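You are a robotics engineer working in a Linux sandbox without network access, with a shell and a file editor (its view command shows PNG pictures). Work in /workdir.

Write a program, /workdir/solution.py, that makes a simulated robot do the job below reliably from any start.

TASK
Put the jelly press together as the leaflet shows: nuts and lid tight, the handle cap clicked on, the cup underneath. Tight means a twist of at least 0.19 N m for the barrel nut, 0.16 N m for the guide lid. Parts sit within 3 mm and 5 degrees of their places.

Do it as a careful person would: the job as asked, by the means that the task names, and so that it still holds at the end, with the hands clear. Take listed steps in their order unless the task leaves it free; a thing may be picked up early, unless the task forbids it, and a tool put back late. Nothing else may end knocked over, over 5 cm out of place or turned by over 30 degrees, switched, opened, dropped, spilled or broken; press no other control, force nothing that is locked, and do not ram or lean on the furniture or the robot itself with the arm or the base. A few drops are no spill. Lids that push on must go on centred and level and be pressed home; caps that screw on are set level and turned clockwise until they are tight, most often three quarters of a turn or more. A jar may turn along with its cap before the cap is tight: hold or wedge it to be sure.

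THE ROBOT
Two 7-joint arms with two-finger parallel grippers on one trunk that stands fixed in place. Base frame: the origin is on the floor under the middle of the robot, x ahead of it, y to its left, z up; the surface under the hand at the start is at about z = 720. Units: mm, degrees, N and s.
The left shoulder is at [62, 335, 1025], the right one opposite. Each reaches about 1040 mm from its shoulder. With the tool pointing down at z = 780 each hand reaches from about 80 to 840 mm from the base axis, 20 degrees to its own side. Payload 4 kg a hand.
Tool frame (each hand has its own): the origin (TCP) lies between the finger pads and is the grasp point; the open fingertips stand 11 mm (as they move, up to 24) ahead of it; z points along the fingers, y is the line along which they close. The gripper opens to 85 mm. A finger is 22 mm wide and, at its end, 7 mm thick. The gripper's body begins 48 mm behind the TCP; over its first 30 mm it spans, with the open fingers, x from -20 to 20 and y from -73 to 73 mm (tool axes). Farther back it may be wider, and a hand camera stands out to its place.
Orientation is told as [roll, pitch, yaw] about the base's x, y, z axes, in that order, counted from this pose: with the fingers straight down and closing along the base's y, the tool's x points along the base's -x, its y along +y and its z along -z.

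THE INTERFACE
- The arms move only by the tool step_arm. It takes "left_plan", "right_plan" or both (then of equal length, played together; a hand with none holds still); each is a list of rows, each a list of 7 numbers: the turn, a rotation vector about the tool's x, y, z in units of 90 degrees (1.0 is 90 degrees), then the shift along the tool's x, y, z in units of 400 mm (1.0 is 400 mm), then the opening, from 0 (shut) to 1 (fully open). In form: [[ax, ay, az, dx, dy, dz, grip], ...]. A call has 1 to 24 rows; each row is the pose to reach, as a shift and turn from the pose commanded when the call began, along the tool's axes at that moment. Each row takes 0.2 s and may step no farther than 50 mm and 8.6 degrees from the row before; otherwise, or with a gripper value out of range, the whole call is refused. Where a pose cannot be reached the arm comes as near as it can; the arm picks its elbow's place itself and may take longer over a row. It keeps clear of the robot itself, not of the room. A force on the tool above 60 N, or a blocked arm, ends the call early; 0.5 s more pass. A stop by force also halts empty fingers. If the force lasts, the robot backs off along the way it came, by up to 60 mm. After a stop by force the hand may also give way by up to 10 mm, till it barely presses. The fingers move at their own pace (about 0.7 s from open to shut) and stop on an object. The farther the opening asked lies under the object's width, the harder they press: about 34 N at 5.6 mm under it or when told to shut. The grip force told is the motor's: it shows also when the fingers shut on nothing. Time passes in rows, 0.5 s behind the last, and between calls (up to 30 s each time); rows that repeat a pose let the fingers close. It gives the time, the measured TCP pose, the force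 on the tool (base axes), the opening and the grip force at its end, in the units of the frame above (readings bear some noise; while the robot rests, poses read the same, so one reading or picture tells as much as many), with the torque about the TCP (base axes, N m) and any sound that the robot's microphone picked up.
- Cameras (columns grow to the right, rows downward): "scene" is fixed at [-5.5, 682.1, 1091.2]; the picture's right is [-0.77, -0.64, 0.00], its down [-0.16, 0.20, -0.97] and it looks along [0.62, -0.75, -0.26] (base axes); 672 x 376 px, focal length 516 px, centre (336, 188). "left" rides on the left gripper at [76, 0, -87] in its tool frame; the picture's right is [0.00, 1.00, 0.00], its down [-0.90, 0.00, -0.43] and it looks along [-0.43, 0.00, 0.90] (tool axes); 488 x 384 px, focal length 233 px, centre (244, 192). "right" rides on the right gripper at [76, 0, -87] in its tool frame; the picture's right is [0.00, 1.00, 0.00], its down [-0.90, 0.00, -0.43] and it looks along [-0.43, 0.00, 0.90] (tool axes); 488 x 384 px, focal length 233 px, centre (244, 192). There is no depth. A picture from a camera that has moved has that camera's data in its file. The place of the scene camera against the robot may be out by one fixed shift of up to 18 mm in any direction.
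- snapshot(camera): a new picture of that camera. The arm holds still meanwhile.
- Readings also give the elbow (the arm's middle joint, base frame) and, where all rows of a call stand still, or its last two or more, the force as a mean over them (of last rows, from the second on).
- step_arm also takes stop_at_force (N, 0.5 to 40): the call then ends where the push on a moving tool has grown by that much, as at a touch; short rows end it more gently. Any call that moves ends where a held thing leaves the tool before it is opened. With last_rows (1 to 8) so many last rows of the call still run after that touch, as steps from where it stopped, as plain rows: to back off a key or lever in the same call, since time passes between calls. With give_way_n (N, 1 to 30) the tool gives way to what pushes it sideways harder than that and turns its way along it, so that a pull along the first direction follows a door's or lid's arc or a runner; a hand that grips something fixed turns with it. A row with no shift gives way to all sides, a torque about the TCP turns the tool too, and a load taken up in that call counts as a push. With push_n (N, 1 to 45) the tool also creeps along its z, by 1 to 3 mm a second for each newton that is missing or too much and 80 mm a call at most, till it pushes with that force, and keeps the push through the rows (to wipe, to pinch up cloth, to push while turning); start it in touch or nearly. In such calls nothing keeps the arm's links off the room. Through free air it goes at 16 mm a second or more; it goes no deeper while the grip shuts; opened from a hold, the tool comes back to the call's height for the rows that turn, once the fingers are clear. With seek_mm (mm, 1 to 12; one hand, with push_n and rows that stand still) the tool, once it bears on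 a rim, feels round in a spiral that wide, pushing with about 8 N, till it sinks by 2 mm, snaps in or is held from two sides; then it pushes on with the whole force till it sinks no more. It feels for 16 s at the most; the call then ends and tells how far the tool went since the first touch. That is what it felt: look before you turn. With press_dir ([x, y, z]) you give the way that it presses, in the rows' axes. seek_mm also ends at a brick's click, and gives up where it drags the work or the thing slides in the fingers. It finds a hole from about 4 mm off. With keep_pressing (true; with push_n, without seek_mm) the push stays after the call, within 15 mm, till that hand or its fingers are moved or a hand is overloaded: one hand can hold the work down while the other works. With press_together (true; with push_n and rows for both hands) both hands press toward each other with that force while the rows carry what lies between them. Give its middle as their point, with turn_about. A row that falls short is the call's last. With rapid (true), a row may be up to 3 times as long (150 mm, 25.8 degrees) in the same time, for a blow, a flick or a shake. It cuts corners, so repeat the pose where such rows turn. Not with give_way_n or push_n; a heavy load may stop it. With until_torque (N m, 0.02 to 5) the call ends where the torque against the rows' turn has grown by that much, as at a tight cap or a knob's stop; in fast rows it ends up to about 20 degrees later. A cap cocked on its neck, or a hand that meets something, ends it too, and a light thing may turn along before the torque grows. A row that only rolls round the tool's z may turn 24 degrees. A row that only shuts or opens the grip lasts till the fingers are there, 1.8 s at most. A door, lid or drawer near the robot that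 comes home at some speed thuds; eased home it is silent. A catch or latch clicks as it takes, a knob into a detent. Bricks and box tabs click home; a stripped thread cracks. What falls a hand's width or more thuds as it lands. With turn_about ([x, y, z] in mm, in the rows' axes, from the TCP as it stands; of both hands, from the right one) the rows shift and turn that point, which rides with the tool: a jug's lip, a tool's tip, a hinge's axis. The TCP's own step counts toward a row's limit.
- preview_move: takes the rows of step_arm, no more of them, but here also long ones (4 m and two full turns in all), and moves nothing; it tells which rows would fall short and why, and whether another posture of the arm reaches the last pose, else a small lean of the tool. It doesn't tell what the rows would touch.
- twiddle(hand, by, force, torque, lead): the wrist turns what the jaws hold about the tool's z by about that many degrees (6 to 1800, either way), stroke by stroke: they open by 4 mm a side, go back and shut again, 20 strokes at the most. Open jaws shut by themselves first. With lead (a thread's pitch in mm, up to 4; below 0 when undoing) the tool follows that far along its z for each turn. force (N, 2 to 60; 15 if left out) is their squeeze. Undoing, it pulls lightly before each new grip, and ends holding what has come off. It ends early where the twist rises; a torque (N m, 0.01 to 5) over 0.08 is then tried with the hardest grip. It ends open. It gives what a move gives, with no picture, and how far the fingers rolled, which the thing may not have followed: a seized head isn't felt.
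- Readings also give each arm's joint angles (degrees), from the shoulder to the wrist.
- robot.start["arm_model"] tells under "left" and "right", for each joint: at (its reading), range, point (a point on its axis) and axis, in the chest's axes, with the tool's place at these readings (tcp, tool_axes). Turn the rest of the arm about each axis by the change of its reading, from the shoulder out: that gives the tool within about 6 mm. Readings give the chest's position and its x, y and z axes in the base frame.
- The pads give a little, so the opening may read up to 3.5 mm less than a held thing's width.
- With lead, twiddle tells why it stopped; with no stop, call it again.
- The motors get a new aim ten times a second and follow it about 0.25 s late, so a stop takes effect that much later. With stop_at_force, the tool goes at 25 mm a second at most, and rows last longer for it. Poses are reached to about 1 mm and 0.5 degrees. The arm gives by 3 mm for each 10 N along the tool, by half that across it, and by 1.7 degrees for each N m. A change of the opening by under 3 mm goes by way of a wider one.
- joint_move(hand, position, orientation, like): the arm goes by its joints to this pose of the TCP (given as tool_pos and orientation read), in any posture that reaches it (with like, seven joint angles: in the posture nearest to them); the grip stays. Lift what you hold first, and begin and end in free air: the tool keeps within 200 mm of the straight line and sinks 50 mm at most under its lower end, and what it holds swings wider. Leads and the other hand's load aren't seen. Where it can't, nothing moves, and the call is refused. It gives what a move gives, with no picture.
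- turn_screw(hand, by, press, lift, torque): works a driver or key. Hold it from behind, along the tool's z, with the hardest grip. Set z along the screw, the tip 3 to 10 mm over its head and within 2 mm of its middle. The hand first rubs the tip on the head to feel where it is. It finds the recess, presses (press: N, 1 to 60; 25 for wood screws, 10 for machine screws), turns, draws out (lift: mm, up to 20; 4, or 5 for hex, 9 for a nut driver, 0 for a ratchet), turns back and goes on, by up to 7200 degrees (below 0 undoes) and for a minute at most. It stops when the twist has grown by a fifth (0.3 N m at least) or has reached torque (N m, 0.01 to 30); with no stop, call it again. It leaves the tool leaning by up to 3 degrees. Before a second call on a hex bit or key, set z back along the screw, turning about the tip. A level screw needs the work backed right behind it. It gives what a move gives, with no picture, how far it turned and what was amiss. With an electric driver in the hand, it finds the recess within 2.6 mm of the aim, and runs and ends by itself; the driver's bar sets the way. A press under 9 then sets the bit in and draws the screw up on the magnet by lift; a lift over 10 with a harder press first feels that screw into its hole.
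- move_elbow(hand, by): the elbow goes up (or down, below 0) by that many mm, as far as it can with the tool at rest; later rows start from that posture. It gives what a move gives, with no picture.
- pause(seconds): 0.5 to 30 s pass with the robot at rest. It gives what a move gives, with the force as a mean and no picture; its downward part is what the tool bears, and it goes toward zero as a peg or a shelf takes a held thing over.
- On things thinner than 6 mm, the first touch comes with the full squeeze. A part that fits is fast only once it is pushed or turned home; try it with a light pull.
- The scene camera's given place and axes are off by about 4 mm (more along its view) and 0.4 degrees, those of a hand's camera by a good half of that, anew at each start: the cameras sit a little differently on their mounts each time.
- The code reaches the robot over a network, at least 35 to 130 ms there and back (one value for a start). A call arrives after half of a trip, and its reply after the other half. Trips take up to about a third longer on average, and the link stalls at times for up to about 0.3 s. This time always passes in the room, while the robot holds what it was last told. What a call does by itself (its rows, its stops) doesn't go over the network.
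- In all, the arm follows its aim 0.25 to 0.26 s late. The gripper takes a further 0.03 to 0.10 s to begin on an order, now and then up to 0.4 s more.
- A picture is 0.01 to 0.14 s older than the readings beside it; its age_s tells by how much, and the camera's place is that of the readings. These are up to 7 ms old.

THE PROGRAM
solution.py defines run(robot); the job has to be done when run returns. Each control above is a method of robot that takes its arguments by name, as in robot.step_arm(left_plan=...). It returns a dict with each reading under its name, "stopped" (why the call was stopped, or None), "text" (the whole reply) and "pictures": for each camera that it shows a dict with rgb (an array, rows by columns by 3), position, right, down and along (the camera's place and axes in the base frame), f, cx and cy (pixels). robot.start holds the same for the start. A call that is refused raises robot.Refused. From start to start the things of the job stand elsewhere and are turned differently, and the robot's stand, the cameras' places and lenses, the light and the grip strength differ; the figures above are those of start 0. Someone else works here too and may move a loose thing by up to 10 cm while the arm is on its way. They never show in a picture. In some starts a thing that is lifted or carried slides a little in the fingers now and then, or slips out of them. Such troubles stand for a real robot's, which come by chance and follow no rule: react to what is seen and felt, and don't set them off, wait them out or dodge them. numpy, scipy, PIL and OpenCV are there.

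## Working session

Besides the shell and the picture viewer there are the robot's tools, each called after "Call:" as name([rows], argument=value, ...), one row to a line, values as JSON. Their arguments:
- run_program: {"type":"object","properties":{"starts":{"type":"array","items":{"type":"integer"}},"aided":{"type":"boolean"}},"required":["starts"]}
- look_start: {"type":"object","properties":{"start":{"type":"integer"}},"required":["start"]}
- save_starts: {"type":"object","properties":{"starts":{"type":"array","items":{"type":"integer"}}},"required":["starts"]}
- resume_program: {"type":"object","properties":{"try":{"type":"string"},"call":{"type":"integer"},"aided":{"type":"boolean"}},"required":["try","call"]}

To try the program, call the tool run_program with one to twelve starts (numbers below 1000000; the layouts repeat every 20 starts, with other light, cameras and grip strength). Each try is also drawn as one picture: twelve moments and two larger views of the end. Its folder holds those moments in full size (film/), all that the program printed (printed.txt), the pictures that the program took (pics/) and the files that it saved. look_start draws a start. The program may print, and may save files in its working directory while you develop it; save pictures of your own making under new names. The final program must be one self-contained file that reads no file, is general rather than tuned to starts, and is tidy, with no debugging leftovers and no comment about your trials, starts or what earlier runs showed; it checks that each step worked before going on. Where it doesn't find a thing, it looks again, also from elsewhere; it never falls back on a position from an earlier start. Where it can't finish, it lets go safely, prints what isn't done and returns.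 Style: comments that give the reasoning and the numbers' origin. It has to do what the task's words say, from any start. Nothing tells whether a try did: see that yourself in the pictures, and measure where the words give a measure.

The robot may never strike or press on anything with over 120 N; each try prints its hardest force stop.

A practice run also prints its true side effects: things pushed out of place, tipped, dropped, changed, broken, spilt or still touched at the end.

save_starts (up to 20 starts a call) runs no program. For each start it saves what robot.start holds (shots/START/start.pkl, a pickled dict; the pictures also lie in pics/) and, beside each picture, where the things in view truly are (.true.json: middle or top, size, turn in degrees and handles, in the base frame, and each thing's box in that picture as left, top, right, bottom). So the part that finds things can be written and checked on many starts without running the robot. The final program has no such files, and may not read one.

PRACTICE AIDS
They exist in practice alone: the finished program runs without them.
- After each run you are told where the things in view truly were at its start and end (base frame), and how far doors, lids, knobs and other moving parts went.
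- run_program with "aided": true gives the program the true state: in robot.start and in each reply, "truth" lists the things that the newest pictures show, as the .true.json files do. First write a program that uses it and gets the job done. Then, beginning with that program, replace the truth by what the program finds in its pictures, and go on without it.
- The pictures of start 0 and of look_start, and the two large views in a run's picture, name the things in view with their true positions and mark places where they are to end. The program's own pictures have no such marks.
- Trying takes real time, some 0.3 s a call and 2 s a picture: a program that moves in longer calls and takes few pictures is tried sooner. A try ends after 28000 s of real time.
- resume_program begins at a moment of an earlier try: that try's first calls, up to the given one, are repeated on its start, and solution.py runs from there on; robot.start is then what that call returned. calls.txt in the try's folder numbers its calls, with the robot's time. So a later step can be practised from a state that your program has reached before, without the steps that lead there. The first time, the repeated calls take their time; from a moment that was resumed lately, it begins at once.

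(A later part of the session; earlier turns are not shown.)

```bash
cd /workdir; cat src/h_job.py | head -280
```

```text
# ---------------------------------------------------------------- planning how to move a part

SET_DOWN = 10.0     # a way onto the table ends this high, since a part may have sunk in the fingers


@dataclass
class Offer:
    """Holds on a part, and the ways that it may be brought in them."""
    holds: list
    ways: list
    onto_table: bool = True     # rather than to its place on the press


class Plan:
    def __init__(self, arm, part, hold, way, onto_table, cost):
        self.arm, self.part, self.hold, self.onto_table, self.cost = arm, part, hold, onto_table, cost
        self.in_hand = hold.tool.inv()      # the part's pose in the tool frame
        self.way = way                      # its poses from above its place to where it is lowered
        self.trail = []                     # those that it has passed, by which the hand can get out again

    def tool(self, pose):
        """The tool's pose that puts the part at this one."""
        return pose @ self.in_hand.inv()

    @property
    def held(self):
        return Thing(self.part.kind, self.arm.pose @ self.in_hand)

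    @property
    def in_fingers(self):
        return self.arm.opening < 1 and abs(self.arm.width - self.hold.width) < 2.7

    def body(self):
        return np.vstack([hand_points(self.hold.width), self.in_hand.out(self.part.shape.points)])


class Planner(Scene):
    def __init__(self, robot):
        super().__init__(robot)
        self.failed = []        # arms and grasps that went wrong: others are preferred, and none is tried a third time
        self.wary = False       # whether the hand must keep off all that is only likely to stand round the work

    def options(self, part, offers, most=math.inf):
        """The plans among the offers that the arms reach and that leave the hand room, with so many ways to a hold at most."""
        everything, *maps = (Heights(room, self.things(part)) for room in (self.likely_room, self.room, self.likely_room))
        for heights in maps:        # the holds themselves keep the fingers off what the part rests on
            heights.grid[heights.grid < part.lowest] = 0
        top = part.pose.out(part.shape.points[::4])
        top = self.stand.pose.into(top[top[:, 2] > part.middle[2]])
        for offer in [offer for offer in offers if offer.holds and offer.ways]:
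            grasps = [part.pose @ hold.tool for hold in offer.holds]
            hand = hand_points(offer.holds[0].opening)
            sure, likely = (heights.clearance(grasps, hand) for heights in maps)
            for hold, grasp, room, likely_room in zip(offer.holds, grasps, sure, likely):
                arms = [arm for arm in self.arms if (likely_room if self.wary else room) >= 2 and arm.reaches(grasp)]
                if not arms or grasp.out(hand)[:, 2].min() < TABLE_Z + 1:
                    continue
                ways = offer.ways
                if offer.onto_table:
                    lifts = everything.lift_needed([way[0].raised(-SET_DOWN) @ hold.tool for way in ways], hand, 8)
                    ways = [way for way, lift in zip(ways, lifts) if lift <= 0]
                # Room round the hand counts most, then sight of the part, an easy posture and a short way.
                hidden = self.stand.shape.hides(top, self.stand.pose.into(grasp.out(CAMERA_AT))).mean()
                cost = hold.cost + 40 / room + (14 - likely_room) / 7 + 3 * (likely_room == 0) + 5 * hidden
                for arm in arms:
                    tried = sum(other is arm and norm(pose.p - grasp.p) < 30 and pose.angle_to(grasp) < 40
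                                for other, pose in self.failed)
                    for way in ways[::1 + int(len(ways) / most)] if tried < 2 else []:
                        tools = [grasp] + [pose @ hold.tool for pose in way]
                        if all(map(arm.reaches, tools)):
                            rolling = np.abs(np.diff([arm.roll] + [arm.roll_at(tool) for tool in tools])).sum() / 300
                            length = (norm(arm.aim.p - grasp.p) + norm(grasp.p - tools[1].p)) / 600 + norm(way[-1].p - way[0].p) / 40
                            effort = max(map(arm.strain, tools)) + rolling + length
                            yield Plan(arm, part, hold, way, offer.onto_table, cost + 3 * tried + effort)

    def carrying_way(self, plan, start, heights=None):
        """Low, so that a part that slips doesn't fall far, but over any part whose place isn't known."""
        heights = heights or Heights(self.likely_room, self.things(plan.part))
        unknown = self.missing()
        if plan.part not in self.loose:
            unknown.remove(plan.part.kind)
        floor = 20 + max([0] + [SHAPES[kind].high[2] for kind in unknown])
        return plan.arm.route(start, plan.tool(plan.way[0]), plan.body(), heights, floor, low=True)

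    def plan(self, part, offers):
        """The best option whose whole way is in reach, or None. The robot is asked twice at most about a hold and arm."""
        heights, asked = Heights(self.likely_room, self.things(part)), []
        for plan in sorted(self.options(part, offers), key=lambda plan: plan.cost)[:1500]:
            arm, grasp, opening = plan.arm, plan.tool(part.pose), plan.hold.opening
            if asked.count((arm, plan.hold)) == 2:
                continue
            legs = [[grasp] + self.carrying_way(plan, grasp, heights), [plan.tool(pose) for pose in plan.way]]
            if all(map(arm.reaches, legs[0])):
                asked.append((arm, plan.hold))
                if arm.reaches(self.way_to(arm, grasp, opening)[-1]):
                    self.use(arm)
                    if arm.previews(self.way_to(arm, grasp, opening), *legs):
                        return plan
            if len(asked) == 40:
                break
        return None

    def spare_ways(self, part, R):
        """Ways onto the roomiest spots between where the things stood at first, which are surely on the table."""
        heights = Heights(self.likely_room, self.things(part))
        inside = np.zeros(heights.grid.shape, np.uint8)
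        cv2.fillConvexPoly(inside, cv2.convexHull(heights.cells(self.first_spots).astype(np.int32)), 1)
        room = cv2.distanceTransform(np.uint8(heights.grid == 0), cv2.DIST_L2, 5) * inside
        places = []
        for _ in range(10):
            row, column = np.unravel_index(np.argmax(room), room.shape)
            cv2.circle(room, (int(column), int(row)), 20, 0, -1)
            spot = Heights.CORNER + Heights.CELL * np.array([column, row])
            places += [resting(part.kind, about('z', yaw) @ R, *spot) for yaw in range(0, 360, 30)]
        return [[pose.raised(SET_DOWN)] for pose, room in zip(places, heights.clearance(places, part.shape.points)) if room > 10]

    def table_offers(self, part, turned):
        return [Offer(holds, self.spare_ways(part, R)) for holds, R in table_holds(part, turned)]

    def plan_room(self, part, offers, itself=True):
        """A plan to move a part that no hand can take on from where it is, or else the neighbour in its way."""
        def least_cost():
            return min((plan.cost for plan in self.options(part, offers[:2], 6)), default=math.inf)

        def cost_with(moved, pose):
            stood, moved.pose = moved.pose, pose
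            cost, moved.pose = least_cost(), stood
            return cost

        # A move only helps if it opens an option that is better than those which the robot has just turned down.
        to_beat, points = least_cost() - 1, part.pose.out(part.shape.points)
        for moved in sorted(self.loose, key=lambda other: (other is not part, other.gap(points).min()))[not itself:4]:
            if moved is not part and cost_with(moved, moved.pose.raised(-TABLE_Z)) >= to_beat:
                continue
            lists, (R, *_) = zip(*table_holds(moved, turned=False))
            ways = [(cost_with(moved, way[0].raised(-SET_DOWN)), way) for way in self.spare_ways(moved, R)]
            ways = [way for cost, way in sorted(ways, key=lambda pair: pair[0]) if cost < to_beat]
            for count in (6, 20, len(ways)):
                plan = self.plan(moved, [Offer(holds, ways[:count]) for holds in lists])
                if plan:
                    note('aside', moved.kind, plan.arm.side, plan.way[0].p.round(), round(plan.way[0].yaw))  #D
                    return plan
        return None

    def plans(self, part, step):
        """The moves that would get the part nearer to its place, the most welcome first; None where there is none."""
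        # To turn a part up, the hand leans far and its back comes low over the table. Where that is crowded,
        # the part goes to a roomier spot first, and before that the neighbour that hinders this.
        self.wary = part.fallen
        offers = self.table_offers(part, turned=True) if part.fallen else \
            [Offer(upright_holds(part.kind), step.ways(self.stand.pose), onto_table=False)]
        yield self.plan(part, offers)
        yield self.plan_room(part, offers)
        yield self.plan_room(part, self.table_offers(part, turned=False), itself=False)
        if self.wary:
            self.wary = False
            note('not wary')  #D
            yield self.plan_room(part, offers)
            yield self.plan(part, offers)


# ---------------------------------------------------------------- handling a part

class Handler(Planner):
    def __init__(self, robot):
        super().__init__(robot)
        self.under_way = None       # the plan that is being carried out

    def pick(self, plan):
        """Looks from above and again with the fingers round the part, then shuts them."""
        arm, part = plan.arm, plan.part
        note(part.kind, arm.side, 'at', part.pose.p.round(), 'yaw', round(plan.tool(part.pose).yaw), 'to', round(plan.tool(plan.way[0]).yaw), 'pitch', round(math.degrees(math.asin(plan.tool(part.pose).R[2, 0]))), arm.reading('joint angles'))  #D
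        self.under_way = plan
        self.travel(arm, plan.tool(part.pose), plan.hold.opening)
        self.still_there(part, self.look(arm), 8)
        grasp = plan.tool(part.pose)
        check(arm.move(grasp.at_height(arm.aim.p[2])) or arm.move(grasp, 10, stop_at_force=5), f'reaching for the {part.kind}')
        arm.settle(grasp)
        view = self.look(arm)
        self.still_there(part, view, 4)
        plan.in_hand.p[::2] = arm.pose.into(part.pose.p)[::2]       # sideways, the pads centre it
        arm.grip(0)
        note('  grip', arm.width, arm.reading('grasp_force'), plan.in_hand.p.round(1))  #D
        self.check_loose([view], but=part)
        self.loose.remove(part)
        if not plan.in_fingers:
            raise Trouble(f'the fingers read {arm.width:.0f} mm on the {part.kind}')

    def carry(self, plan):
        check(plan.arm.follow(self.carrying_way(plan, plan.arm.aim)), f'carrying the {plan.part.kind}')
        if not plan.in_fingers:
            raise Trouble(f'the {plan.part.kind} has left the fingers')

    def check_hold(self, plan):
        """Between flat pads a part can sink and tilt by its weight, and a round one can roll; a picture tells."""
        arm, kind = plan.arm, plan.part.kind
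        view, held = self.look(arm), plan.held
        across = arm.pose.R[:, 1]
        axes = np.array([np.cross(across, held.pose.R[:, 2]), across, held.pose.R[:, 2]]).T
        reaches, turn = (8, 6, 4, 3, 2, 1.5), 3 if kind == 'barrel' else 0
        if turn:
            fit(held, [view], freedom=(0, 0, 0, 0, 0, turn), axes=axes, reaches=reaches)
        slid = Thing(kind, held.pose)
        fit(slid, [view], freedom=(0, 0, 6, 0, 4, turn), axes=axes, reaches=reaches)
        note('  hold', round(match(held, [view]), 2), round(match(slid, [view]), 2), 'shift', ((slid.pose.p - held.pose.p) @ axes).round(1), 'turn', (Rot.from_matrix(slid.pose.R @ held.pose.R.T).as_rotvec(degrees=True) @ axes).round(1), 'true', off_truth(held), 'slid', off_truth(slid))  #D
        # The fit itself is good to about 1.5 mm, and a part does not rise in the fingers.
        if match(slid, [view]) > match(held, [view]) + 0.08 and slid.middle[2] < held.middle[2] - 1:
            held = slid
        plan.in_hand = arm.pose.inv() @ held.pose
        return view

    def approach(self, plan):
        arm, doing = plan.arm, f'bringing the {plan.part.kind} to its place'
        check(arm.move(plan.tool(plan.way[0]).at_height(arm.aim.p[2])), doing)
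        for pose in plan.way:
            check(arm.move(plan.tool(pose), 4, stop_at_force=4), doing)
            arm.settle(plan.tool(pose))
            plan.trail.append(pose)

    def lower(self, plan, depth):
        """Lowers the part at 10 mm a second until it touches; tells how far above the depth it then is."""
        stopped = plan.arm.move(plan.tool(plan.way[-1].at_height(depth - 2)), 2, stop_at_force=4)
        short = plan.held.pose.p[2] - depth
        note('  lowered', plan.part.kind, 'short', round(short, 1), 'xy', (plan.held.pose.p - plan.way[-1].p)[:2].round(1), plan.arm.reading('wrist_force'), (stopped or '')[:70])  #D
        if not plan.in_fingers:
            raise Trouble(f'the {plan.part.kind} has left the fingers')
        return short

    def release(self, plan):
        """Opens, rises off the part and goes back out the way it came."""
        arm = plan.arm
        arm.grip(plan.hold.opening)
        self.under_way = None
        check(arm.move(arm.aim.raised(24), 8), 'letting go')
        if len(plan.way) > 1 and plan.trail:
            check(arm.move(plan.tool(plan.trail[0]).at_height(arm.aim.p[2]), 20), 'letting go')

    def set_down(self, plan):
        """Sets the held part on the table at the end of its way."""
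        self.carry(plan)
        self.approach(plan)
        place = plan.way[-1].raised(-SET_DOWN)
        self.lower(plan, place.p[2])
        plan.part.pose = place
        self.loose.append(plan.part)
        self.release(plan)

    def let_go(self):
        """After a trouble: a part that is still held goes back to where it was taken from."""
        plan, self.under_way = self.under_way, None
        if plan is None:
            if self.busy and self.busy.opening < 1:
                self.busy.grip(min(FULL_OPEN, self.busy.width + 10))
            return
        self.failed.append((plan.arm, plan.tool(plan.part.pose)))
        self.doubt = blend(plan.held.pose, plan.part.pose, 0.4).p       # a loss is noticed some way after it
        if plan.arm.opening < 1 and plan.arm.width > 3 and not plan.in_fingers:
            # Still held, but by another of its widths, so it has slid by up to a pad's length.
            plan.in_hand = plan.arm.pose.inv() @ plan.held.pose.raised(-38)
            plan.hold = Hold(plan.in_hand.inv(), plan.arm.width)
        if plan.in_fingers:
            try:
                for pose in reversed(plan.trail):
                    check(plan.arm.move(plan.tool(pose), 8), f'drawing the {plan.part.kind} back')
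                plan.way, plan.trail = [plan.part.pose.raised(SET_DOWN)], []
                self.set_down(plan)
                return self.lose(plan.part)     # to be found anew, in case it was taken the wrong way up
            except Trouble as trouble:
                print(trouble)
        if plan.in_fingers:
            plan.arm.move(plan.arm.aim.at_height(TABLE_Z), 4, stop_at_force=3)
        if plan.arm.opening < 1:
            self.release(plan)


# ---------------------------------------------------------------- the job

class Job(Handler):
```

```bash
cd /workdir; sed -n 281,560p src/h_job.py; cat src/z_debug.py
```

```text
    def __init__(self, robot):
        super().__init__(robot)
        self.done = 0           # how many of the steps are finished
        self.turns = 0.0        # how far the part of the present step has been screwed down

    def seated(self, step, views, but=None):
        """The step's part if the views show it in its place, else None. Only the cup has play, along its rails."""
        others, cup = self.things(but), step.kind == 'cup'
        tries = itertools.product({step.seat, step.rests or step.seat}, (0, -3, -6, -9) if cup else (0,),
                                  range(0, 180, 15) if step.kind == 'bar' else (0,))
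        guesses = [Thing(step.kind, step.place(self.stand.pose, height) @ upright(0, y, 0, yaw)) for height, y, yaw in tries]
        for guess in guesses:
            fit(guess, views, others, (0.3, 3 if cup else 0.3, 0.3, 0, 0, 10), self.stand.pose.R, reaches=(4, 2.5, 1.5))
        seen = max(guesses, key=lambda guess: match(guess, views, others))
        note('  seated', step.kind, round(match(seen, views, others), 2), 'like', round(self.palette.likeness(seen, views, others), 2), self.stand.pose.into(seen.pose.p).round(1), round(wrap(seen.pose.yaw - self.stand.pose.yaw), 1), off_truth(seen))  #D
        # The empty barrel's edges can pass for the basket's, so that has to show its colour too.
        if match(seen, views, others) > 0.3 and (step.kind != 'basket' or self.palette.likeness(seen, views, others) > 0.3):
            return seen
        return None

    def take_stock(self):
        """Looks round where a part went missing, then round the stand, then farther out, where a round part may roll."""
        if self.surveyed:
            self.settle_doubt()
        if not self.surveyed or self.missing():
            self.doubt = None
            self.sort_out(self.survey(), self.stand.pose.p, 380)
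        spots = self.search_spots()
        for _ in range(7):
            if self.missing():
                self.doubt = next(spots, None) if self.doubt is None else self.doubt
                self.settle_doubt()
        self.doubt = None

    def settle_doubt(self):
        spot, self.doubt = self.doubt, None
        if spot is not None:
            self.sort_out(self.look_round(self.arm_for(spot), spot, 3), spot, 200)

    def search_spots(self):
        """Spots on the bare table, 170 mm apart, from the stand outward."""
        grid = self.stand.pose.p + np.array(list(itertools.product(range(-240, 241, 20), range(-440, 441, 20), [0])))
        taken = [self.stand.pose.p]
        for spot in sorted(grid[self.likely_room.off_bare_table(grid) == 0], key=lambda spot: norm(spot - taken[0])):
            if all(norm(spot - other) > 170 for other in taken):
                taken.append(spot)
                yield spot

    def sort_out(self, views, centre, half):
        """Finds the missing parts; the one for the present step may have dropped right into its place."""
        step = STEPS[self.done]
        self.check_loose(views)
        if len(self.built) == self.done and step.kind in self.missing():
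            self.built += filter(None, [self.seated(step, views)])
        known = len(self.loose)
        self.find_again(views, centre, half)
        for part in self.loose[known:]:
            if part in self.loose:
                self.look_close(part)

    def insert(self, plan, step):
        arm, kind = plan.arm, step.kind
        view, stood = self.check_hold(plan), self.stand.pose
        if kind != 'cup':       # which is held too far out for the stand to be in sight
            self.check_stand([view], [plan.held])
            plan.way = [self.stand.pose @ stood.inv() @ pose for pose in plan.way]
        self.approach(plan)
        depth = TABLE_Z + (step.rests or step.seat)
        if kind == 'basket':
            tips = plan.in_hand.into(hand_points(plan.hold.width))[:, 2].min()
            depth = max(depth, TABLE_Z + step.entry + 3 - tips)
        # A part that is caught stands 7.5 mm too high or more. One that is only wedged goes in when the hand
        # pushes and gives way sideways; one that is on a rim has to feel for its hole.
        self.lower(plan, depth)
        for how in ({'give_way_n': 1}, {'seek_mm': 4}, {'give_way_n': 1}, None):
            short = plan.held.pose.p[2] - depth
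            if short < 5:
                break
            if how is None:
                raise Trouble(f'the {kind} stays {short:.0f} mm above its seat')
            arm.press(7, **how)
            note('  pushed', round(plan.held.pose.p[2] - depth, 1))  #D
        if kind == 'cup':
            self.slide_home(plan)
            self.lower(plan, depth)

    def slide_home(self, plan):
        """Slides the cup back between the rails, just off the base, until it touches the stop. The arm gives
        about 2 mm by then, so a touch before that is the base's friction and calls for more lift."""
        arm, back = plan.arm, self.stand.pose.R[:, 1]
        for lift in (2.5, 1.5):
            arm.move(arm.pose.raised(lift))
            arm.move(arm.aim.shifted((5 - self.stand.pose.into(plan.held.pose.p)[1]) * back), 0.6, stop_at_force=2.5)
            note('  home', self.stand.pose.into(plan.held.pose.p).round(1), arm.reading('wrist_force'))  #D
            if self.stand.pose.into(plan.held.pose.p)[1] > 0.5:
                break
        plan.way[-1] = plan.held.pose.shifted(-1.0 * back)

    def put(self, step):
        """Brings the step's part from the table to its place and looks that it is there."""
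        for _ in range(7):
            parts = [part for part in self.loose if part.kind == step.kind]
            if not parts:
                raise Trouble(f'the {step.kind} cannot be found')
            part = min(parts, key=lambda part: norm(part.pose.p - step.place(self.stand.pose).p))
            plan = next(filter(None, self.plans(part, step)), None)
            if not plan or not plan.onto_table:
                break
            fallen = plan.part.fallen
            self.pick(plan)
            self.set_down(plan)
            if fallen:
                self.look_close(plan.part, plan.part.pose if plan.part.fallen else None)
        if not plan or plan.onto_table:
            raise Trouble(f'no arm can bring the {part.kind} to its place')
        self.pick(plan)
        self.carry(plan)
        self.link.heard, self.turns = '', 0.0
        self.insert(plan, step)
        self.built.append(Thing(step.kind, step.place(self.stand.pose, step.rests)))
        self.release(plan)
        self.travel(plan.arm, plan.arm.aim.raised(30), plan.hold.opening)
        if not self.seated(step, [self.look(plan.arm)], but=self.built[-1]):
            self.doubt = self.built.pop().pose.p
            raise Trouble(f'the {step.kind} does not show in its place')

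    def come_over(self, spot, opening):
        """Brings an empty hand above a spot on the press; gives the arm, and its upright pose at a height there."""
        arm = self.arm_for(spot)
        self.use(arm)

        def over(height):
            return tool_pose((*spot[:2], TABLE_Z + height), arm.aim.yaw)

        self.travel(arm, over(0).at_height(spot[2]), opening)
        return arm, over

    def screw(self, step):
        """Runs the part down its thread in strokes of the wrist and tightens it to 0.3 N m. Weak fingers slip on
        a nut before that, so less is then asked, but never under 0.22, which is still above the task's figures."""
        grip, needed = GRIPS[step.kind], (step.rests - step.seat) / step.thread
        opening, twist = grip.width + 10, 0.3
        # The nut's knurl stays between the pads all the way down; over the lid the palm keeps 2 mm off the rod.
        lowest = step.seat + 29.5 if step.kind == 'nut' else 160.6
        arm, over = self.come_over(step.place(self.stand.pose).p, opening)
        for _ in range(round(2 * needed) + 4):
            if arm.roll > -60:
                check(arm.spin(-min(300, arm.roll + 160), 0), 'turning back')
            stroke = min(300, 175 - arm.roll)
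            start = over(lowest + step.thread * stroke / 360)
            check(arm.move(start.at_height(arm.aim.p[2])) or arm.move(start, 4, stop_at_force=5), f'taking the {step.kind} again')
            arm.settle(start)
            arm.grip(0)
            if abs(arm.width - grip.width) > 3:
                raise Trouble(f'the fingers read {arm.width:.0f} mm on the {step.kind}')
            yaw = arm.pose.yaw
            roll = arm.roll  #D
            stopped = arm.spin(stroke, step.thread, until_torque=0.08)
            self.turns += (stroke - (stroke - yaw + arm.pose.yaw + 20) % 360 + 20) / 360
            note('  stroke', round(stroke), round(roll), round(arm.roll), round(self.turns, 2), arm.width, arm.reading('wrist_force'), (stopped or '')[:70], self.link.last.get(arm.side + " joints allow a turn about the tool's z of"))  #D
            tight = stopped and 'torque asked' in arm.twiddle(60, step.thread, torque=twist)
            if self.turns >= needed - 0.4:
                twist = max(0.22, twist - 0.04 * bool(stopped))
            elif tight:
                # Tight too soon, so it sits askew on its thread: it is undone and let settle.
                arm.twiddle(-360 * (self.turns + 0.4), -step.thread)
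                tight, self.turns = False, 0.0
            arm.grip(opening)
            if tight:
                return
        raise Trouble(f'the {step.kind} is not tight on its seat after {self.turns:.1f} turns')

    def click(self, step):
        """Presses the cap with the shut fingertips, a little harder each time, until it is heard to take."""
        arm, over = self.come_over(step.place(self.stand.pose).p, 0)
        touch = step.rests + SHAPES['cap'].high[2] + tips_ahead(0)
        check(arm.move(over(touch + 4), 4, stop_at_force=4), 'coming down on the cap')
        arm.settle(over(touch + 4))
        arm.move(over(touch - 2), 1, stop_at_force=3)
        note('  touch', round(arm.pose.p[2] - TABLE_Z - touch, 1))  #D
        for force in (15, 22, 30):
            arm.press(force)
            if 'snap' in self.link.heard or 'click' in self.link.heard:
                return check(arm.move(arm.aim.raised(20), 8), 'letting go')
        raise Trouble('the cap did not click')

    def adjust(self, seen, place):
        """Takes the bar beside the cap, or the cup by its handle, and moves it the last bit to its place."""
        grip = GRIPS[seen.kind]
        holds = [(x, 0, yaw, 0) for x in (28, -28) for yaw in grip.yaws] if seen.kind == 'bar' else [(*grip.spots[0], 90, -22)]
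        grasps = [seen.pose @ grip.tool((x, y), yaw, pitch) for x, y, yaw, pitch in holds]
        options = [(arm, grasp) for arm in self.arms for grasp in grasps if arm.reaches(grasp)]
        if not options:
            raise Trouble(f'no arm can set the {seen.kind} straight')
        arm, grasp = min(options, key=lambda option: option[0].strain(option[1]) + abs(option[0].roll_at(option[1])) / 180)
        self.use(arm)
        self.travel(arm, grasp, grip.width + 13)
        check(arm.move(grasp, 4, stop_at_force=4), f'reaching for the {seen.kind}')
        arm.settle(grasp)
        arm.grip(0)
        held, rows = seen.pose.inv() @ arm.aim, 4 + round(seen.pose.angle_to(place) / 3)
        arm.play([blend(seen.pose, place, (row + 1) / rows) @ held for row in range(rows)], stop_at_force=6)
        arm.grip(grip.width + 13)
        check(arm.move(arm.aim.raised(24), 8), 'letting go')

    def inspect(self):
        """Looks at the finished press from all sides; the barrel and what is in it hardly show any more. The bar can
        turn on its rod and the cup slide between its rails, so these are held to two thirds of the task's limits."""
        if not self.surveyed:
            self.survey()
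        views = self.look_round(self.arm_for(self.stand.pose.p), self.stand.pose.p)
        self.check_stand(views)
        for step, thing in zip(STEPS, self.built):
            if step.kind not in ('barrel', 'basket', 'plunger'):
                seen = self.seated(step, views, but=thing)
                if not seen:
                    raise Trouble(f'the {step.kind} does not show in its place')
                off = thing.pose.inv() @ seen.pose
                skew = wrap(2 * off.yaw) / 2
                if step.kind in ('bar', 'cup') and (abs(skew) > 3.3 or off.p[1] < -2):
                    self.adjust(seen, Pose(thing.pose.p, about('z', -skew) @ seen.pose.R).at_height(seen.pose.p[2]))
                    return False
        return True

    def go_on(self):
        """Does what is next; tells whether the job is finished."""
        if self.done == len(STEPS):
            return self.inspect()
        step = STEPS[self.done]
        if not self.surveyed or self.doubt is not None or self.missing():
            self.take_stock()
        if len(self.built) == self.done:
            self.put(step)
        if step.thread:
            self.screw(step)
        if step.kind == 'cap':
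            self.click(step)
        self.built[-1].pose = step.place(self.stand.pose)
        self.done += 1
        return False

    def work(self):
        """Each step has six tries; after a trouble the hand lets go safely and the robot looks again."""
        tries = 0
        while tries < 6:
            done = self.done
            try:
                self.let_go()
                if self.go_on():
                    return True
            except Trouble as trouble:
                print(trouble)
                note('TROUBLE', trouble, [(a.side, a.pose.p, a.width) for a in self.arms])  #D
            tries = tries + 1 if self.done == done else 0
            self.surveyed &= tries != 3
        return False


def run(robot):
    job = Job(robot)
    finished = job.work()
    for clear in (job.let_go, lambda: job.park(job.arms[0]), lambda: job.park(job.arms[1])):
        try:
            clear()
        except Trouble as trouble:
            print(trouble)
    left = [step.kind for step in STEPS[job.done:]] + ['the last check']
    print('The press is put together.' if finished else 'Not done: ' + ', '.join(left))


# dev only
import pickle, traceback, re
DEV = {'truth': {}, 'views': [], 'log': None}
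KIND = {'press stand': 'stand', 'catch cup': 'cup', 'press barrel': 'barrel', 'pierced basket': 'basket', 'plunger': 'plunger', 'handle bar': 'bar', 'barrel nut': 'nut', 'guide lid': 'lid', 'handle cap': 'cap'}
def begin(job):
    DEV['job'] = job; DEV['log'] = open('log.txt', 'w', buffering=1); np.set_printoptions(suppress=True, linewidth=250)
def note(*a):
    if DEV['log']: print('%5.0f' % DEV['job'].link.last['time'], *a, file=DEV['log'])
def keep(job, arm, reply):
    T = reply.get('truth') or []
    for k in set(t['name'] for t in T):
        new = [t for t in T if t['name'] == k]
        old = [t for t in DEV['truth'].get(k, []) if all(norm(np.subtract(t['centre'], n['centre'])) > 8 for n in new)]
        DEV['truth'][k] = new + (old[:3] if k == 'barrel nut' else [])
    DEV['views'].append(dict(side=arm.side, p=arm.pose.p, R=arm.pose.R, width=arm.width, camera_at=arm.camera_at, mount=arm.mount.copy(), truth=T, time=job.link.last['time'],
                             things=[(t.kind, t.pose.p, t.pose.R) for t in job.things()]))
    note('   pic', len(DEV['views']) - 1)
def off_truth(thing):
    T = [t for k, v in DEV['truth'].items() if KIND.get(k) == thing.kind for t in v]
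    if not T: return ''
    own = {'stand': (0, 10, 59.5), 'cup': (0, -26.7, 21), 'barrel': (0, 0, 30), 'nut': (0, 0, 8), 'basket': (0, 0, 33.5), 'plunger': (0, 0, 64.5), 'lid': (0, 0, 16), 'bar': (0, 0, 7), 'cap': (0, 0, 8)}[thing.kind]
    c = thing.pose.out(own); t = min(T, key=lambda t: norm(c - t['centre']))
    r = REPEATS.get(thing.kind)
    return 'err%s' % (c - t['centre']).round(1) + (' yaw%.1f' % ((thing.pose.yaw - t['yaw'] + r / 2) % r - r / 2) if r else '') + (' tilt%s' % t['tilt'] if t['tilt'] else '')
def finish(job):
    note('END', len(job.built), traceback.format_exc() if sys.exc_info()[0] else '')
    pickle.dump(DEV['views'], open('views.pkl', 'wb'))
import sys
_work0 = Job.work
def work0(job):
    begin(job)
    try: return _work0(job)
    finally: finish(job)
Job.work = work0
```

Call:
run_program(starts=[212,213,214,215,216,217,218,219], aided=true)

```text
start 212: the program ran to its end; ended at 195 s after 95 calls; force stops 0; side effects: press knob on the floor; picture: runs/028_start212/film.png
truly, at the start (base frame, mm): press stand middle [638.0, 119.0, 779.0], turned -83.0 degrees; catch cup middle [479.0, -29.0, 741.0], turned -86.0 degrees; press barrel middle [645.0, 295.0, 750.0], turned -9.0 degrees; pierced basket middle [470.0, 170.0, 753.0], turned 145.0 degrees; plunger middle [392.0, 175.0, 784.0], turned -39.0 degrees; handle bar middle [404.0, 80.0, 727.0], turned 29.0 degrees; barrel nut middle [455.0, 295.0, 728.0], turned -136.0 degrees; barrel nut middle [480.0, 91.0, 728.0], turned 16.0 degrees; guide lid middle [635.0, -50.0, 736.0], turned -173.0 degrees; handle cap middle [435.0, 248.0, 728.0], turned 19.0 degrees; red tape gun middle [521.0, 423.0, 749.0], turned 2.0 degrees; address label middle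 [718.0, 426.0, 795.0], turned -90.0 degrees; label feeder middle [751.0, 426.0, 757.0], turned -90.0 degrees; brown carton right bottom flap middle [425.0, 596.0, 724.0], turned to -0.0 degrees (shut 90.0, open 0.0); brown carton right wall middle [547.0, 596.0, 724.0], turned to 2.0 degrees (shut 90.0, open 0.0); brown carton back bottom flap middle [421.0, 626.0, 731.0], turned to 0.0 degrees (shut 90.0, open 0.0)
truly, at the end (base frame, mm): press stand middle [638.0, 119.0, 779.0], turned -83.0 degrees; catch cup middle [479.0, -29.0, 741.0], turned -86.0 degrees; press barrel middle [645.0, 295.0, 750.0], turned -9.0 degrees; pierced basket middle [470.0, 170.0, 753.0], turned 145.0 degrees; plunger middle [392.0, 175.0, 784.0], turned -39.0 degrees; handle bar middle [404.0, 80.0, 727.0], turned 29.0 degrees; barrel nut middle [455.0, 295.0, 728.0], turned -136.0 degrees; barrel nut middle [480.0, 91.0, 728.0], turned 16.0 degrees; guide lid middle [635.0, -50.0, 736.0], turned -173.0 degrees; red tape gun middle [521.0, 423.0, 749.0], turned 2.0 degrees; brown carton back wall middle [547.0, 626.0, 731.0], turned to 178.0 degrees (shut 90.0, open 0.0); address label middle [718.0, 426.0, 795.0], turned -90.0 degrees; label feeder middle [751.0, 426.0, 757.0], turned -90.0 degrees
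truly, parts that move: brown carton right bottom flap turns from 90 (shut) to 0 (open) degrees: -0 at the start, -0 to -0 on the way, -0 at the end; brown carton right wall turns from 90 (shut) to 0 (open) degrees: 2 at the start, 2 to 2 on the way, 2 at the end; brown carton back bottom flap turns from 90 (shut) to 0 (open) degrees: 0 at the start, 0 to 0 on the way, 0 at the end; brown carton back wall turns from 90 (shut) to 0 (open) degrees: 178 at the start, 178 to 178 on the way, 178 at the end; brown carton right top flap turns from 90 (shut) to 0 (open) degrees: -0 at the start, -0 to -0 on the way, -0 at the end

start 213: the program ran to its end; ended at 1149 s after 554 calls; force stops 0; side effects: none; picture: runs/028_start213/film.png
truly, at the start (base frame, mm): press stand middle [628.0, 129.0, 779.0], turned -88.0 degrees; catch cup middle [469.0, -30.0, 741.0], turned -90.0 degrees; press barrel middle [641.0, 297.0, 750.0], turned 1.0 degrees; pierced basket middle [435.0, 310.0, 753.0], turned -167.0 degrees; plunger middle [503.0, 49.0, 784.0], turned -67.0 degrees; handle bar middle [416.0, 65.0, 727.0], turned 95.0 degrees; barrel nut middle [504.0, 304.0, 728.0], turned -34.0 degrees; barrel nut middle [616.0, -48.0, 728.0], turned 112.0 degrees; guide lid middle [700.0, -15.0, 736.0], turned -178.0 degrees; handle cap middle [505.0, 150.0, 728.0], turned -88.0 degrees; red tape gun middle [522.0, 423.0, 749.0], turned 2.0 degrees; address label middle [718.0, 426.0, 795.0], turned -90.0 degrees; label feeder middle [751.0, 426.0, 757.0], turned -90.0 degrees; brown carton right wall middle [547.0, 596.0, 724.0], turned to 2.0 degrees (shut 90.0, open 0.0); brown carton right bottom flap middle [426.0, 596.0, 724.0], turned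 to -0.0 degrees (shut 90.0, open 0.0); brown carton back wall middle [547.0, 626.0, 731.0], turned to 178.0 degrees (shut 90.0, open 0.0)
truly, at the end (base frame, mm): press stand middle [628.0, 129.0, 779.0], turned -88.0 degrees; catch cup middle [556.0, -27.0, 741.0], turned -133.0 degrees; press barrel middle [641.0, 297.0, 750.0], turned 1.0 degrees; pierced basket middle [432.0, 284.0, 753.0], turned -166.0 degrees; plunger middle [503.0, 49.0, 784.0], turned -67.0 degrees; handle bar middle [419.0, 155.0, 727.0], turned 89.0 degrees; barrel nut middle [489.0, 170.0, 728.0], turned 101.0 degrees; barrel nut middle [616.0, 30.0, 732.0], turned 88.0 degrees; guide lid middle [700.0, -15.0, 736.0], turned -178.0 degrees; handle cap middle [424.0, 45.0, 728.0], turned 57.0 degrees
truly, parts that move: brown carton right wall turns from 90 (shut) to 0 (open) degrees: 2 at the start, 2 to 2 on the way, 2 at the end; brown carton right bottom flap turns from 90 (shut) to 0 (open) degrees: -0 at the start, -0 to -0 on the way, -0 at the end; brown carton back wall turns from 90 (shut) to 0 (open) degrees: 178 at the start, 178 to 178 on the way, 178 at the end; brown carton back bottom flap turns from 90 (shut) to 0 (open) degrees: 0 at the start, 0 to 0 on the way, 0 at the end; brown carton right top flap turns from 90 (shut) to 0 (open) degrees: -0 at the start, -0 to -0 on the way, -0 at the end; brown carton back top flap turns from 90 (shut) to 0 (open) degrees: 0 at the start, 0 to 0 on the way, 0 at the end

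start 214: the program ran to its end; ended at 1720 s after 812 calls; force stops 0; side effects: none; picture: runs/028_start214/film.png
truly, at the start (base frame, mm): press stand middle [468.0, -52.0, 779.0], turned -77.0 degrees; catch cup middle [395.0, -223.0, 741.0], turned -89.0 degrees; press barrel middle [564.0, 123.0, 750.0], turned 17.0 degrees; pierced basket middle [368.0, 107.0, 753.0], turned 41.0 degrees; plunger middle [622.0, -24.0, 784.0], turned -20.0 degrees; handle bar middle [297.0, -123.0, 727.0], turned 125.0 degrees; barrel nut middle [312.0, -22.0, 728.0], turned 136.0 degrees; barrel nut middle [604.0, -92.0, 728.0], turned -143.0 degrees; guide lid middle [580.0, -203.0, 736.0], turned -105.0 degrees; handle cap middle [290.0, 133.0, 728.0], turned 117.0 degrees; red tape gun middle [422.0, 273.0, 749.0], turned 2.0 degrees; address label middle [618.0, 276.0, 795.0], turned -90.0 degrees; label feeder middle [651.0, 276.0, 757.0], turned -90.0 degrees; leaflet middle [781.0, -16.0, 853.0], turned -91.0 degrees
truly, at the end (base frame, mm): press stand middle [468.0, -52.0, 779.0], turned -77.0 degrees; catch cup middle [315.0, 36.0, 741.0], turned 60.0 degrees; press barrel middle [564.0, 123.0, 750.0], turned 17.0 degrees; pierced basket middle [368.0, 107.0, 753.0], turned 41.0 degrees; plunger middle [622.0, -24.0, 784.0], turned -20.0 degrees; handle bar middle [297.0, -107.0, 727.0], turned 70.0 degrees; barrel nut middle [357.0, -103.0, 728.0], turned 148.0 degrees; barrel nut middle [604.0, -92.0, 728.0], turned -143.0 degrees; guide lid middle [354.0, -184.0, 736.0], turned 129.0 degrees; handle cap middle [310.0, -21.0, 728.0], turned -103.0 degrees; brown carton back wall middle [447.0, 476.0, 731.0], turned to 178.0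 degrees (shut 90.0, open 0.0); brown carton right wall middle [447.0, 446.0, 724.0], turned to 2.0 degrees (shut 90.0, open 0.0); brown carton back bottom flap middle [322.0, 476.0, 731.0], turned to 0.0 degrees (shut 90.0, open 0.0); brown carton back top flap middle [572.0, 476.0, 731.0], turned to 0.0 degrees (shut 90.0, open 0.0); brown carton right bottom flap middle [326.0, 446.0, 724.0], turned to -0.0 degrees (shut 90.0, open 0.0); red tape gun middle [422.0, 273.0, 749.0], turned 2.0 degrees
truly, parts that move: brown carton right wall turns from 90 (shut) to 0 (open) degrees: 2 at the start, 2 to 2 on the way, 2 at the end; brown carton right bottom flap turns from 90 (shut) to 0 (open) degrees: -0 at the start, -0 to -0 on the way, -0 at the end; brown carton back top flap turns from 90 (shut) to 0 (open) degrees: 0 at the start, 0 to 0 on the way, 0 at the end; brown carton right top flap turns from 90 (shut) to 0 (open) degrees: -0 at the start, -0 to -0 on the way, -0 at the end; brown carton back wall turns from 90 (shut) to 0 (open) degrees: 178 at the start, 178 to 178 on the way, 178 at the end; brown carton back bottom flap turns from 90 (shut) to 0 (open) degrees: 0 at the start, 0 to 0 on the way, 0 at the end

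start 215: the program ran to its end; ended at 1465 s after 602 calls; force stops 0; side effects: none; picture: runs/028_start215/film.png
truly, at the start (base frame, mm): press stand middle [454.0, 3.0, 779.0], turned -85.0 degrees; catch cup middle [257.0, -144.0, 741.0], turned 46.0 degrees; press barrel middle [519.0, 189.0, 750.0], turned 6.0 degrees; pierced basket middle [304.0, 177.0, 753.0], turned 150.0 degrees; plunger middle [378.0, -140.0, 784.0], turned 68.0 degrees; handle bar middle [276.0, -22.0, 727.0], turned 0.0 degrees; barrel nut middle [369.0, 139.0, 728.0], turned 72.0 degrees; barrel nut middle [588.0, -50.0, 728.0], turned 127.0 degrees; guide lid middle [523.0, -141.0, 736.0], turned 12.0 degrees; handle cap middle [571.0, 81.0, 728.0], turned -20.0 degrees; address label middle [568.0, 326.0, 795.0], turned -90.0 degrees; red tape gun middle [371.0, 323.0, 749.0], turned 2.0 degrees; label feeder middle [601.0, 326.0, 757.0], turned -90.0 degrees; brown carton right top flap middle [518.0, 496.0, 724.0], turned to -0.0 degrees (shut 90.0, open 0.0); brown carton right wall middle [397.0, 496.0, 724.0], turned to 2.0 degrees (shut 90.0, open 0.0); leaflet middle [756.0, 37.0, 853.0], turned -91.0 degrees
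truly, at the end (base frame, mm): press stand middle [454.0, 3.0, 779.0], turned -85.0 degrees; catch cup middle [244.0, -67.0, 741.0], turned 39.0 degrees; press barrel middle [518.0, 188.0, 750.0], turned 5.0 degrees; pierced basket middle [304.0, 177.0, 753.0], turned 150.0 degrees; plunger middle [378.0, -140.0, 784.0], turned 68.0 degrees; handle bar middle [286.0, -12.0, 727.0], turned -7.0 degrees; barrel nut middle [361.0, 132.0, 728.0], turned 72.0 degrees; barrel nut middle [588.0, -48.0, 728.0], turned 135.0 degrees; guide lid middle [445.0, -144.0, 736.0], turned 17.0 degrees; red tape gun middle [371.0, 323.0, 749.0], turned 2.0 degrees; address label middle [568.0, 326.0, 795.0], turned -90.0 degrees; brown carton back wall middle [397.0, 526.0, 731.0], turned to 178.0 degrees (shut 90.0, open 0.0); brown carton right wall middle [397.0, 496.0, 724.0], turned to 2.0 degrees (shut 90.0, open 0.0); brown carton back top flap middle [522.0, 526.0, 731.0], turned to 0.0 degrees (shut 90.0, open 0.0); brown carton right top flap middle [518.0, 496.0, 724.0], turned to -0.0 degrees (shut 90.0, open 0.0); brown carton back bottom flap middle [271.0, 526.0, 731.0], turned to 0.0 degrees (shut 90.0, open 0.0)
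truly, parts that move: brown carton right top flap turns from 90 (shut) to 0 (open) degrees: -0 at the start, -0 to -0 on the way, -0 at the end; brown carton right wall turns from 90 (shut) to 0 (open) degrees: 2 at the start, 2 to 2 on the way, 2 at the end; brown carton back top flap turns from 90 (shut) to 0 (open) degrees: 0 at the start, 0 to 0 on the way, 0 at the end; brown carton back wall turns from 90 (shut) to 0 (open) degrees: 178 at the start, 178 to 178 on the way, 178 at the end; brown carton right bottom flap turns from 90 (shut) to 0 (open) degrees: -0 at the start, -0 to -0 on the way, -0 at the end; brown carton back bottom flap turns from 90 (shut) to 0 (open) degrees: 0 at the start, 0 to 0 on the way, 0 at the end

start 216: the program ran to its end; ended at 473 s after 200 calls; force stops 0; side effects: none; picture: runs/028_start216/film.png
truly, at the start (base frame, mm): press stand middle [518.0, 22.0, 779.0], turned -173.0 degrees; catch cup middle [358.0, -136.0, 741.0], turned -92.0 degrees; press barrel middle [428.0, 182.0, 750.0], turned -159.0 degrees; pierced basket middle [363.0, 31.0, 753.0], turned 135.0 degrees; plunger middle [492.0, -122.0, 784.0], turned 96.0 degrees; handle bar middle [441.0, -138.0, 727.0], turned 89.0 degrees; barrel nut middle [292.0, 51.0, 728.0], turned -156.0 degrees; barrel nut middle [315.0, 105.0, 728.0], turned -23.0 degrees; guide lid middle [585.0, -154.0, 736.0], turned 26.0 degrees; handle cap middle [396.0, -67.0, 728.0], turned 156.0 degrees; red tape gun middle [421.0, 323.0, 749.0], turned 2.0 degrees; address label middle [618.0, 326.0, 795.0], turned -90.0 degrees; leaflet middle [748.0, 38.0, 853.0], turned -90.0 degrees; label feeder middle [651.0, 326.0, 757.0], turned -90.0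 degrees
truly, at the end (base frame, mm): press stand middle [518.0, 22.0, 779.0], turned -173.0 degrees; catch cup middle [325.0, -46.0, 741.0], turned 0.0 degrees; press barrel middle [428.0, 182.0, 750.0], turned -159.0 degrees; pierced basket middle [363.0, 31.0, 753.0], turned 135.0 degrees; plunger middle [492.0, -122.0, 784.0], turned 96.0 degrees; handle bar middle [441.0, -138.0, 727.0], turned 89.0 degrees; barrel nut middle [292.0, 51.0, 728.0], turned -156.0 degrees; barrel nut middle [315.0, 105.0, 728.0], turned -23.0 degrees; guide lid middle [577.0, -156.0, 736.0], turned 34.0 degrees; handle cap middle [331.0, -184.0, 728.0], turned 74.0 degrees; brown carton back wall middle [447.0, 526.0, 731.0], turned to 178.0 degrees (shut 90.0, open 0.0); red tape gun middle [421.0, 323.0, 749.0], turned 2.0 degrees; address label middle [618.0, 326.0, 795.0], turned -90.0 degrees; brown carton back top flap middle [572.0, 526.0, 731.0], turned to 0.0 degrees (shut 90.0, open 0.0); brown carton left wall middle [447.0, 696.0, 728.0], turned to 2.0 degrees (shut 90.0, open 0.0); label feeder middle [651.0, 326.0, 757.0], turned -90.0 degrees
truly, parts that move: brown carton right top flap turns from 90 (shut) to 0 (open) degrees: -0 at the start, -0 to -0 on the way, -0 at the end; brown carton right wall turns from 90 (shut) to 0 (open) degrees: 2 at the start, 2 to 2 on the way, 2 at the end; brown carton back wall turns from 90 (shut) to 0 (open) degrees: 178 at the start, 178 to 178 on the way, 178 at the end; brown carton back bottom flap turns from 90 (shut) to 0 (open) degrees: 0 at the start, 0 to 0 on the way, 0 at the end; brown carton right bottom flap turns from 90 (shut) to 0 (open) degrees: -0 at the start, -0 to -0 on the way, -0 at the end; brown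 carton back top flap turns from 90 (shut) to 0 (open) degrees: 0 at the start, 0 to 0 on the way, 0 at the end; brown carton left wall turns from 90 (shut) to 0 (open) degrees: 2 at the start, 2 to 2 on the way, 2 at the end

start 217: the program ran to its end; ended at 1163 s after 572 calls; force stops 0; side effects: none; picture: runs/028_start217/film.png
truly, at the start (base frame, mm): press stand middle [500.0, 68.0, 779.0], turned -90.0 degrees; catch cup middle [338.0, -46.0, 741.0], turned 52.0 degrees; press barrel middle [522.0, 246.0, 750.0], turned 1.0 degrees; pierced basket middle [387.0, 216.0, 753.0], turned -136.0 degrees; plunger middle [507.0, -115.0, 784.0], turned -98.0 degrees; handle bar middle [308.0, 240.0, 727.0], turned 90.0 degrees; barrel nut middle [636.0, 137.0, 728.0], turned -113.0 degrees; barrel nut middle [441.0, -111.0, 728.0], turned -78.0 degrees; guide lid middle [602.0, -89.0, 736.0], turned -8.0 degrees; handle cap middle [319.0, 133.0, 728.0], turned 166.0 degrees; address label middle [618.0, 376.0, 795.0], turned -90.0 degrees; red tape gun middle [421.0, 373.0, 749.0], turned 2.0 degrees; label feeder middle [651.0, 376.0, 757.0], turned -90.0 degrees; leaflet middle [783.0, 82.0, 853.0], turned -93.0 degrees; brown carton right wall middle [447.0, 546.0, 724.0], turned to 2.0 degrees (shut 90.0, open 0.0)
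truly, at the end (base frame, mm): press stand middle [500.0, 68.0, 779.0], turned -90.0 degrees; catch cup middle [632.0, 104.0, 741.0], turned 150.0 degrees; press barrel middle [522.0, 246.0, 750.0], turned 1.0 degrees; pierced basket middle [387.0, 216.0, 753.0], turned -136.0 degrees; plunger middle [507.0, -115.0, 784.0], turned -98.0 degrees; handle bar middle [308.0, 240.0, 727.0], turned 90.0 degrees; barrel nut middle [360.0, 66.0, 728.0], turned -18.0 degrees; barrel nut middle [442.0, -30.0, 732.0], turned 152.0 degrees; guide lid middle [641.0, -124.0, 736.0], turned -9.0 degrees; handle cap middle [319.0, 129.0, 728.0], turned 37.0 degrees; red tape gun middle [421.0, 373.0, 749.0], turned 2.0 degrees; address label middle [618.0, 376.0, 795.0], turned -90.0 degrees; brown carton back wall middle [447.0, 576.0, 731.0], turned to 178.0 degrees (shut 90.0, open 0.0); brown carton back top flap middle [572.0, 576.0, 731.0], turned to 0.0 degrees (shut 90.0, open 0.0); label feeder middle [651.0, 376.0, 757.0], turned -90.0 degrees; leaflet middle [783.0, 82.0, 853.0], turned -93.0 degrees
truly, parts that move: brown carton right wall turns from 90 (shut) to 0 (open) degrees: 2 at the start, 2 to 2 on the way, 2 at the end; brown carton back wall turns from 90 (shut) to 0 (open) degrees: 178 at the start, 178 to 178 on the way, 178 at the end; brown carton right bottom flap turns from 90 (shut) to 0 (open) degrees: -0 at the start, -0 to -0 on the way, -0 at the end; brown carton back bottom flap turns from 90 (shut) to 0 (open) degrees: 0 at the start, 0 to 0 on the way, 0 at the end; brown carton right top flap turns from 90 (shut) to 0 (open) degrees: -0 at the start, -0 to -0 on the way, -0 at the end; brown carton back top flap turns from 90 (shut) to 0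 (open) degrees: 0 at the start, 0 to 0 on the way, 0 at the end

start 218: the program ran to its end; ended at 853 s after 413 calls; force stops 0; side effects: none; picture: runs/028_start218/film.png
truly, at the start (base frame, mm): press stand middle [450.0, -32.0, 779.0], turned -90.0 degrees; catch cup middle [296.0, -143.0, 741.0], turned -95.0 degrees; press barrel middle [477.0, 135.0, 750.0], turned 18.0 degrees; pierced basket middle [263.0, 153.0, 753.0], turned -24.0 degrees; plunger middle [425.0, -184.0, 784.0], turned 31.0 degrees; handle bar middle [265.0, -22.0, 727.0], turned -84.0 degrees; barrel nut middle [572.0, -56.0, 728.0], turned 155.0 degrees; barrel nut middle [336.0, -74.0, 728.0], turned 131.0 degrees; guide lid middle [554.0, -174.0, 736.0], turned 49.0 degrees; handle cap middle [576.0, 14.0, 728.0], turned 178.0 degrees; address label middle [568.0, 276.0, 795.0], turned -90.0 degrees; red tape gun middle [371.0, 273.0, 749.0], turned 2.0 degrees; label feeder middle [601.0, 276.0, 757.0], turned -90.0 degrees; leaflet middle [719.0, -28.0, 853.0], turned -90.0 degrees
truly, at the end (base frame, mm): press stand middle [450.0, -32.0, 779.0], turned -90.0 degrees; catch cup middle [377.0, -142.0, 741.0], turned -97.0 degrees; press barrel middle [477.0, 135.0, 750.0], turned 18.0 degrees; pierced basket middle [263.0, 153.0, 753.0], turned -24.0 degrees; plunger middle [427.0, -185.0, 784.0], turned 30.0 degrees; handle bar middle [288.0, 52.0, 727.0], turned -55.0 degrees; barrel nut middle [572.0, -56.0, 728.0], turned 155.0 degrees; barrel nut middle [336.0, -72.0, 728.0], turned 116.0 degrees; guide lid middle [317.0, 84.0, 736.0], turned -47.0 degrees; handle cap middle [575.0, 1.0, 728.0], turned -170.0 degrees; leaflet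 middle [719.0, -28.0, 853.0], turned -90.0 degrees
truly, parts that move: brown carton right wall turns from 90 (shut) to 0 (open) degrees: 2 at the start, 2 to 2 on the way, 2 at the end; brown carton back top flap turns from 90 (shut) to 0 (open) degrees: 0 at the start, 0 to 0 on the way, 0 at the end; brown carton right top flap turns from 90 (shut) to 0 (open) degrees: -0 at the start, -0 to -0 on the way, -0 at the end; brown carton back wall turns from 90 (shut) to 0 (open) degrees: 178 at the start, 178 to 178 on the way, 178 at the end; brown carton back bottom flap turns from 90 (shut) to 0 (open) degrees: 0 at the start, 0 to 0 on the way, 0 at the end; brown carton left wall turns from 90 (shut) to 0 (open) degrees: 2 at the start, 2 to 2 on the way, 2 at the end; brown carton left top flap turns from 90 (shut) to 0 (open) degrees: 0 at the start, 0 to 0 on the way, 0 at the end; brown carton right bottom flap turns from 90 (shut) to 0 (open) degrees: -0 at the start, -0 to -0 on the way, -0 at the end

start 219: the program ran to its end; ended at 580 s after 234 calls; force stops 0; side effects: press nut on the floor; picture: runs/028_start219/film.png
truly, at the start (base frame, mm): press stand middle [576.0, 17.0, 779.0], turned -138.0 degrees; catch cup middle [375.0, 35.0, 741.0], turned 118.0 degrees; press barrel middle [699.0, 138.0, 750.0], turned -56.0 degrees; pierced basket middle [601.0, 252.0, 753.0], turned 54.0 degrees; plunger middle [736.0, -28.0, 784.0], turned 73.0 degrees; handle bar middle [444.0, 115.0, 727.0], turned 149.0 degrees; barrel nut middle [422.0, -38.0, 728.0], turned 40.0 degrees; barrel nut middle [507.0, 190.0, 728.0], turned -27.0 degrees; guide lid middle [570.0, -196.0, 736.0], turned 46.0 degrees; handle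 cap middle [477.0, 155.0, 728.0], turned 19.0 degrees; red tape gun middle [739.0, 284.0, 749.0], turned -43.0 degrees; address label middle [880.0, 147.0, 795.0], turned -135.0 degrees
truly, at the end (base frame, mm): press stand middle [576.0, 17.0, 779.0], turned -138.0 degrees; catch cup middle [375.0, 35.0, 741.0], turned 118.0 degrees; press barrel middle [699.0, 138.0, 750.0], turned -56.0 degrees; pierced basket middle [601.0, 252.0, 753.0], turned 54.0 degrees; plunger middle [736.0, -28.0, 784.0], turned 73.0 degrees; handle bar middle [444.0, 115.0, 727.0], turned 149.0 degrees; barrel nut middle [507.0, 190.0, 728.0], turned -27.0 degrees; guide lid middle [570.0, -196.0, 736.0], turned 46.0 degrees; handle cap middle [477.0, 155.0, 728.0], turned 19.0 degrees; red tape gun middle [739.0, 284.0, 749.0], turned -43.0 degrees; address label middle [880.0, 147.0, 795.0], turned -135.0 degrees; label feeder middle [903.0, 124.0, 757.0], turned -135.0 degrees; leaflet middle [796.0, -184.0, 853.0], turned -136.0 degrees; brown carton back wall middle [900.0, 409.0, 731.0], turned to 178.0 degrees (shut 90.0, open 0.0)
truly, parts that move: brown carton right bottom flap turns from 90 (shut) to 0 (open) degrees: -0 at the start, -0 to -0 on the way, -0 at the end; brown carton right wall turns from 90 (shut) to 0 (open) degrees: 2 at the start, 2 to 2 on the way, 2 at the end; brown carton right top flap turns from 90 (shut) to 0 (open) degrees: -0 at the start, -0 to -0 on the way, -0 at the end; brown carton back top flap turns from 90 (shut) to 0 (open) degrees: 0 at the start, 0 to 0 on the way, 0 at the end; brown carton back wall turns from 90 (shut) to 0 (open) degrees: 178 at the start, 178 to 178 on the way, 178 at the end; brown carton back bottom flap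 turns from 90 (shut) to 0 (open) degrees: 0 at the start, 0 to 0 on the way, 0 at the end
```

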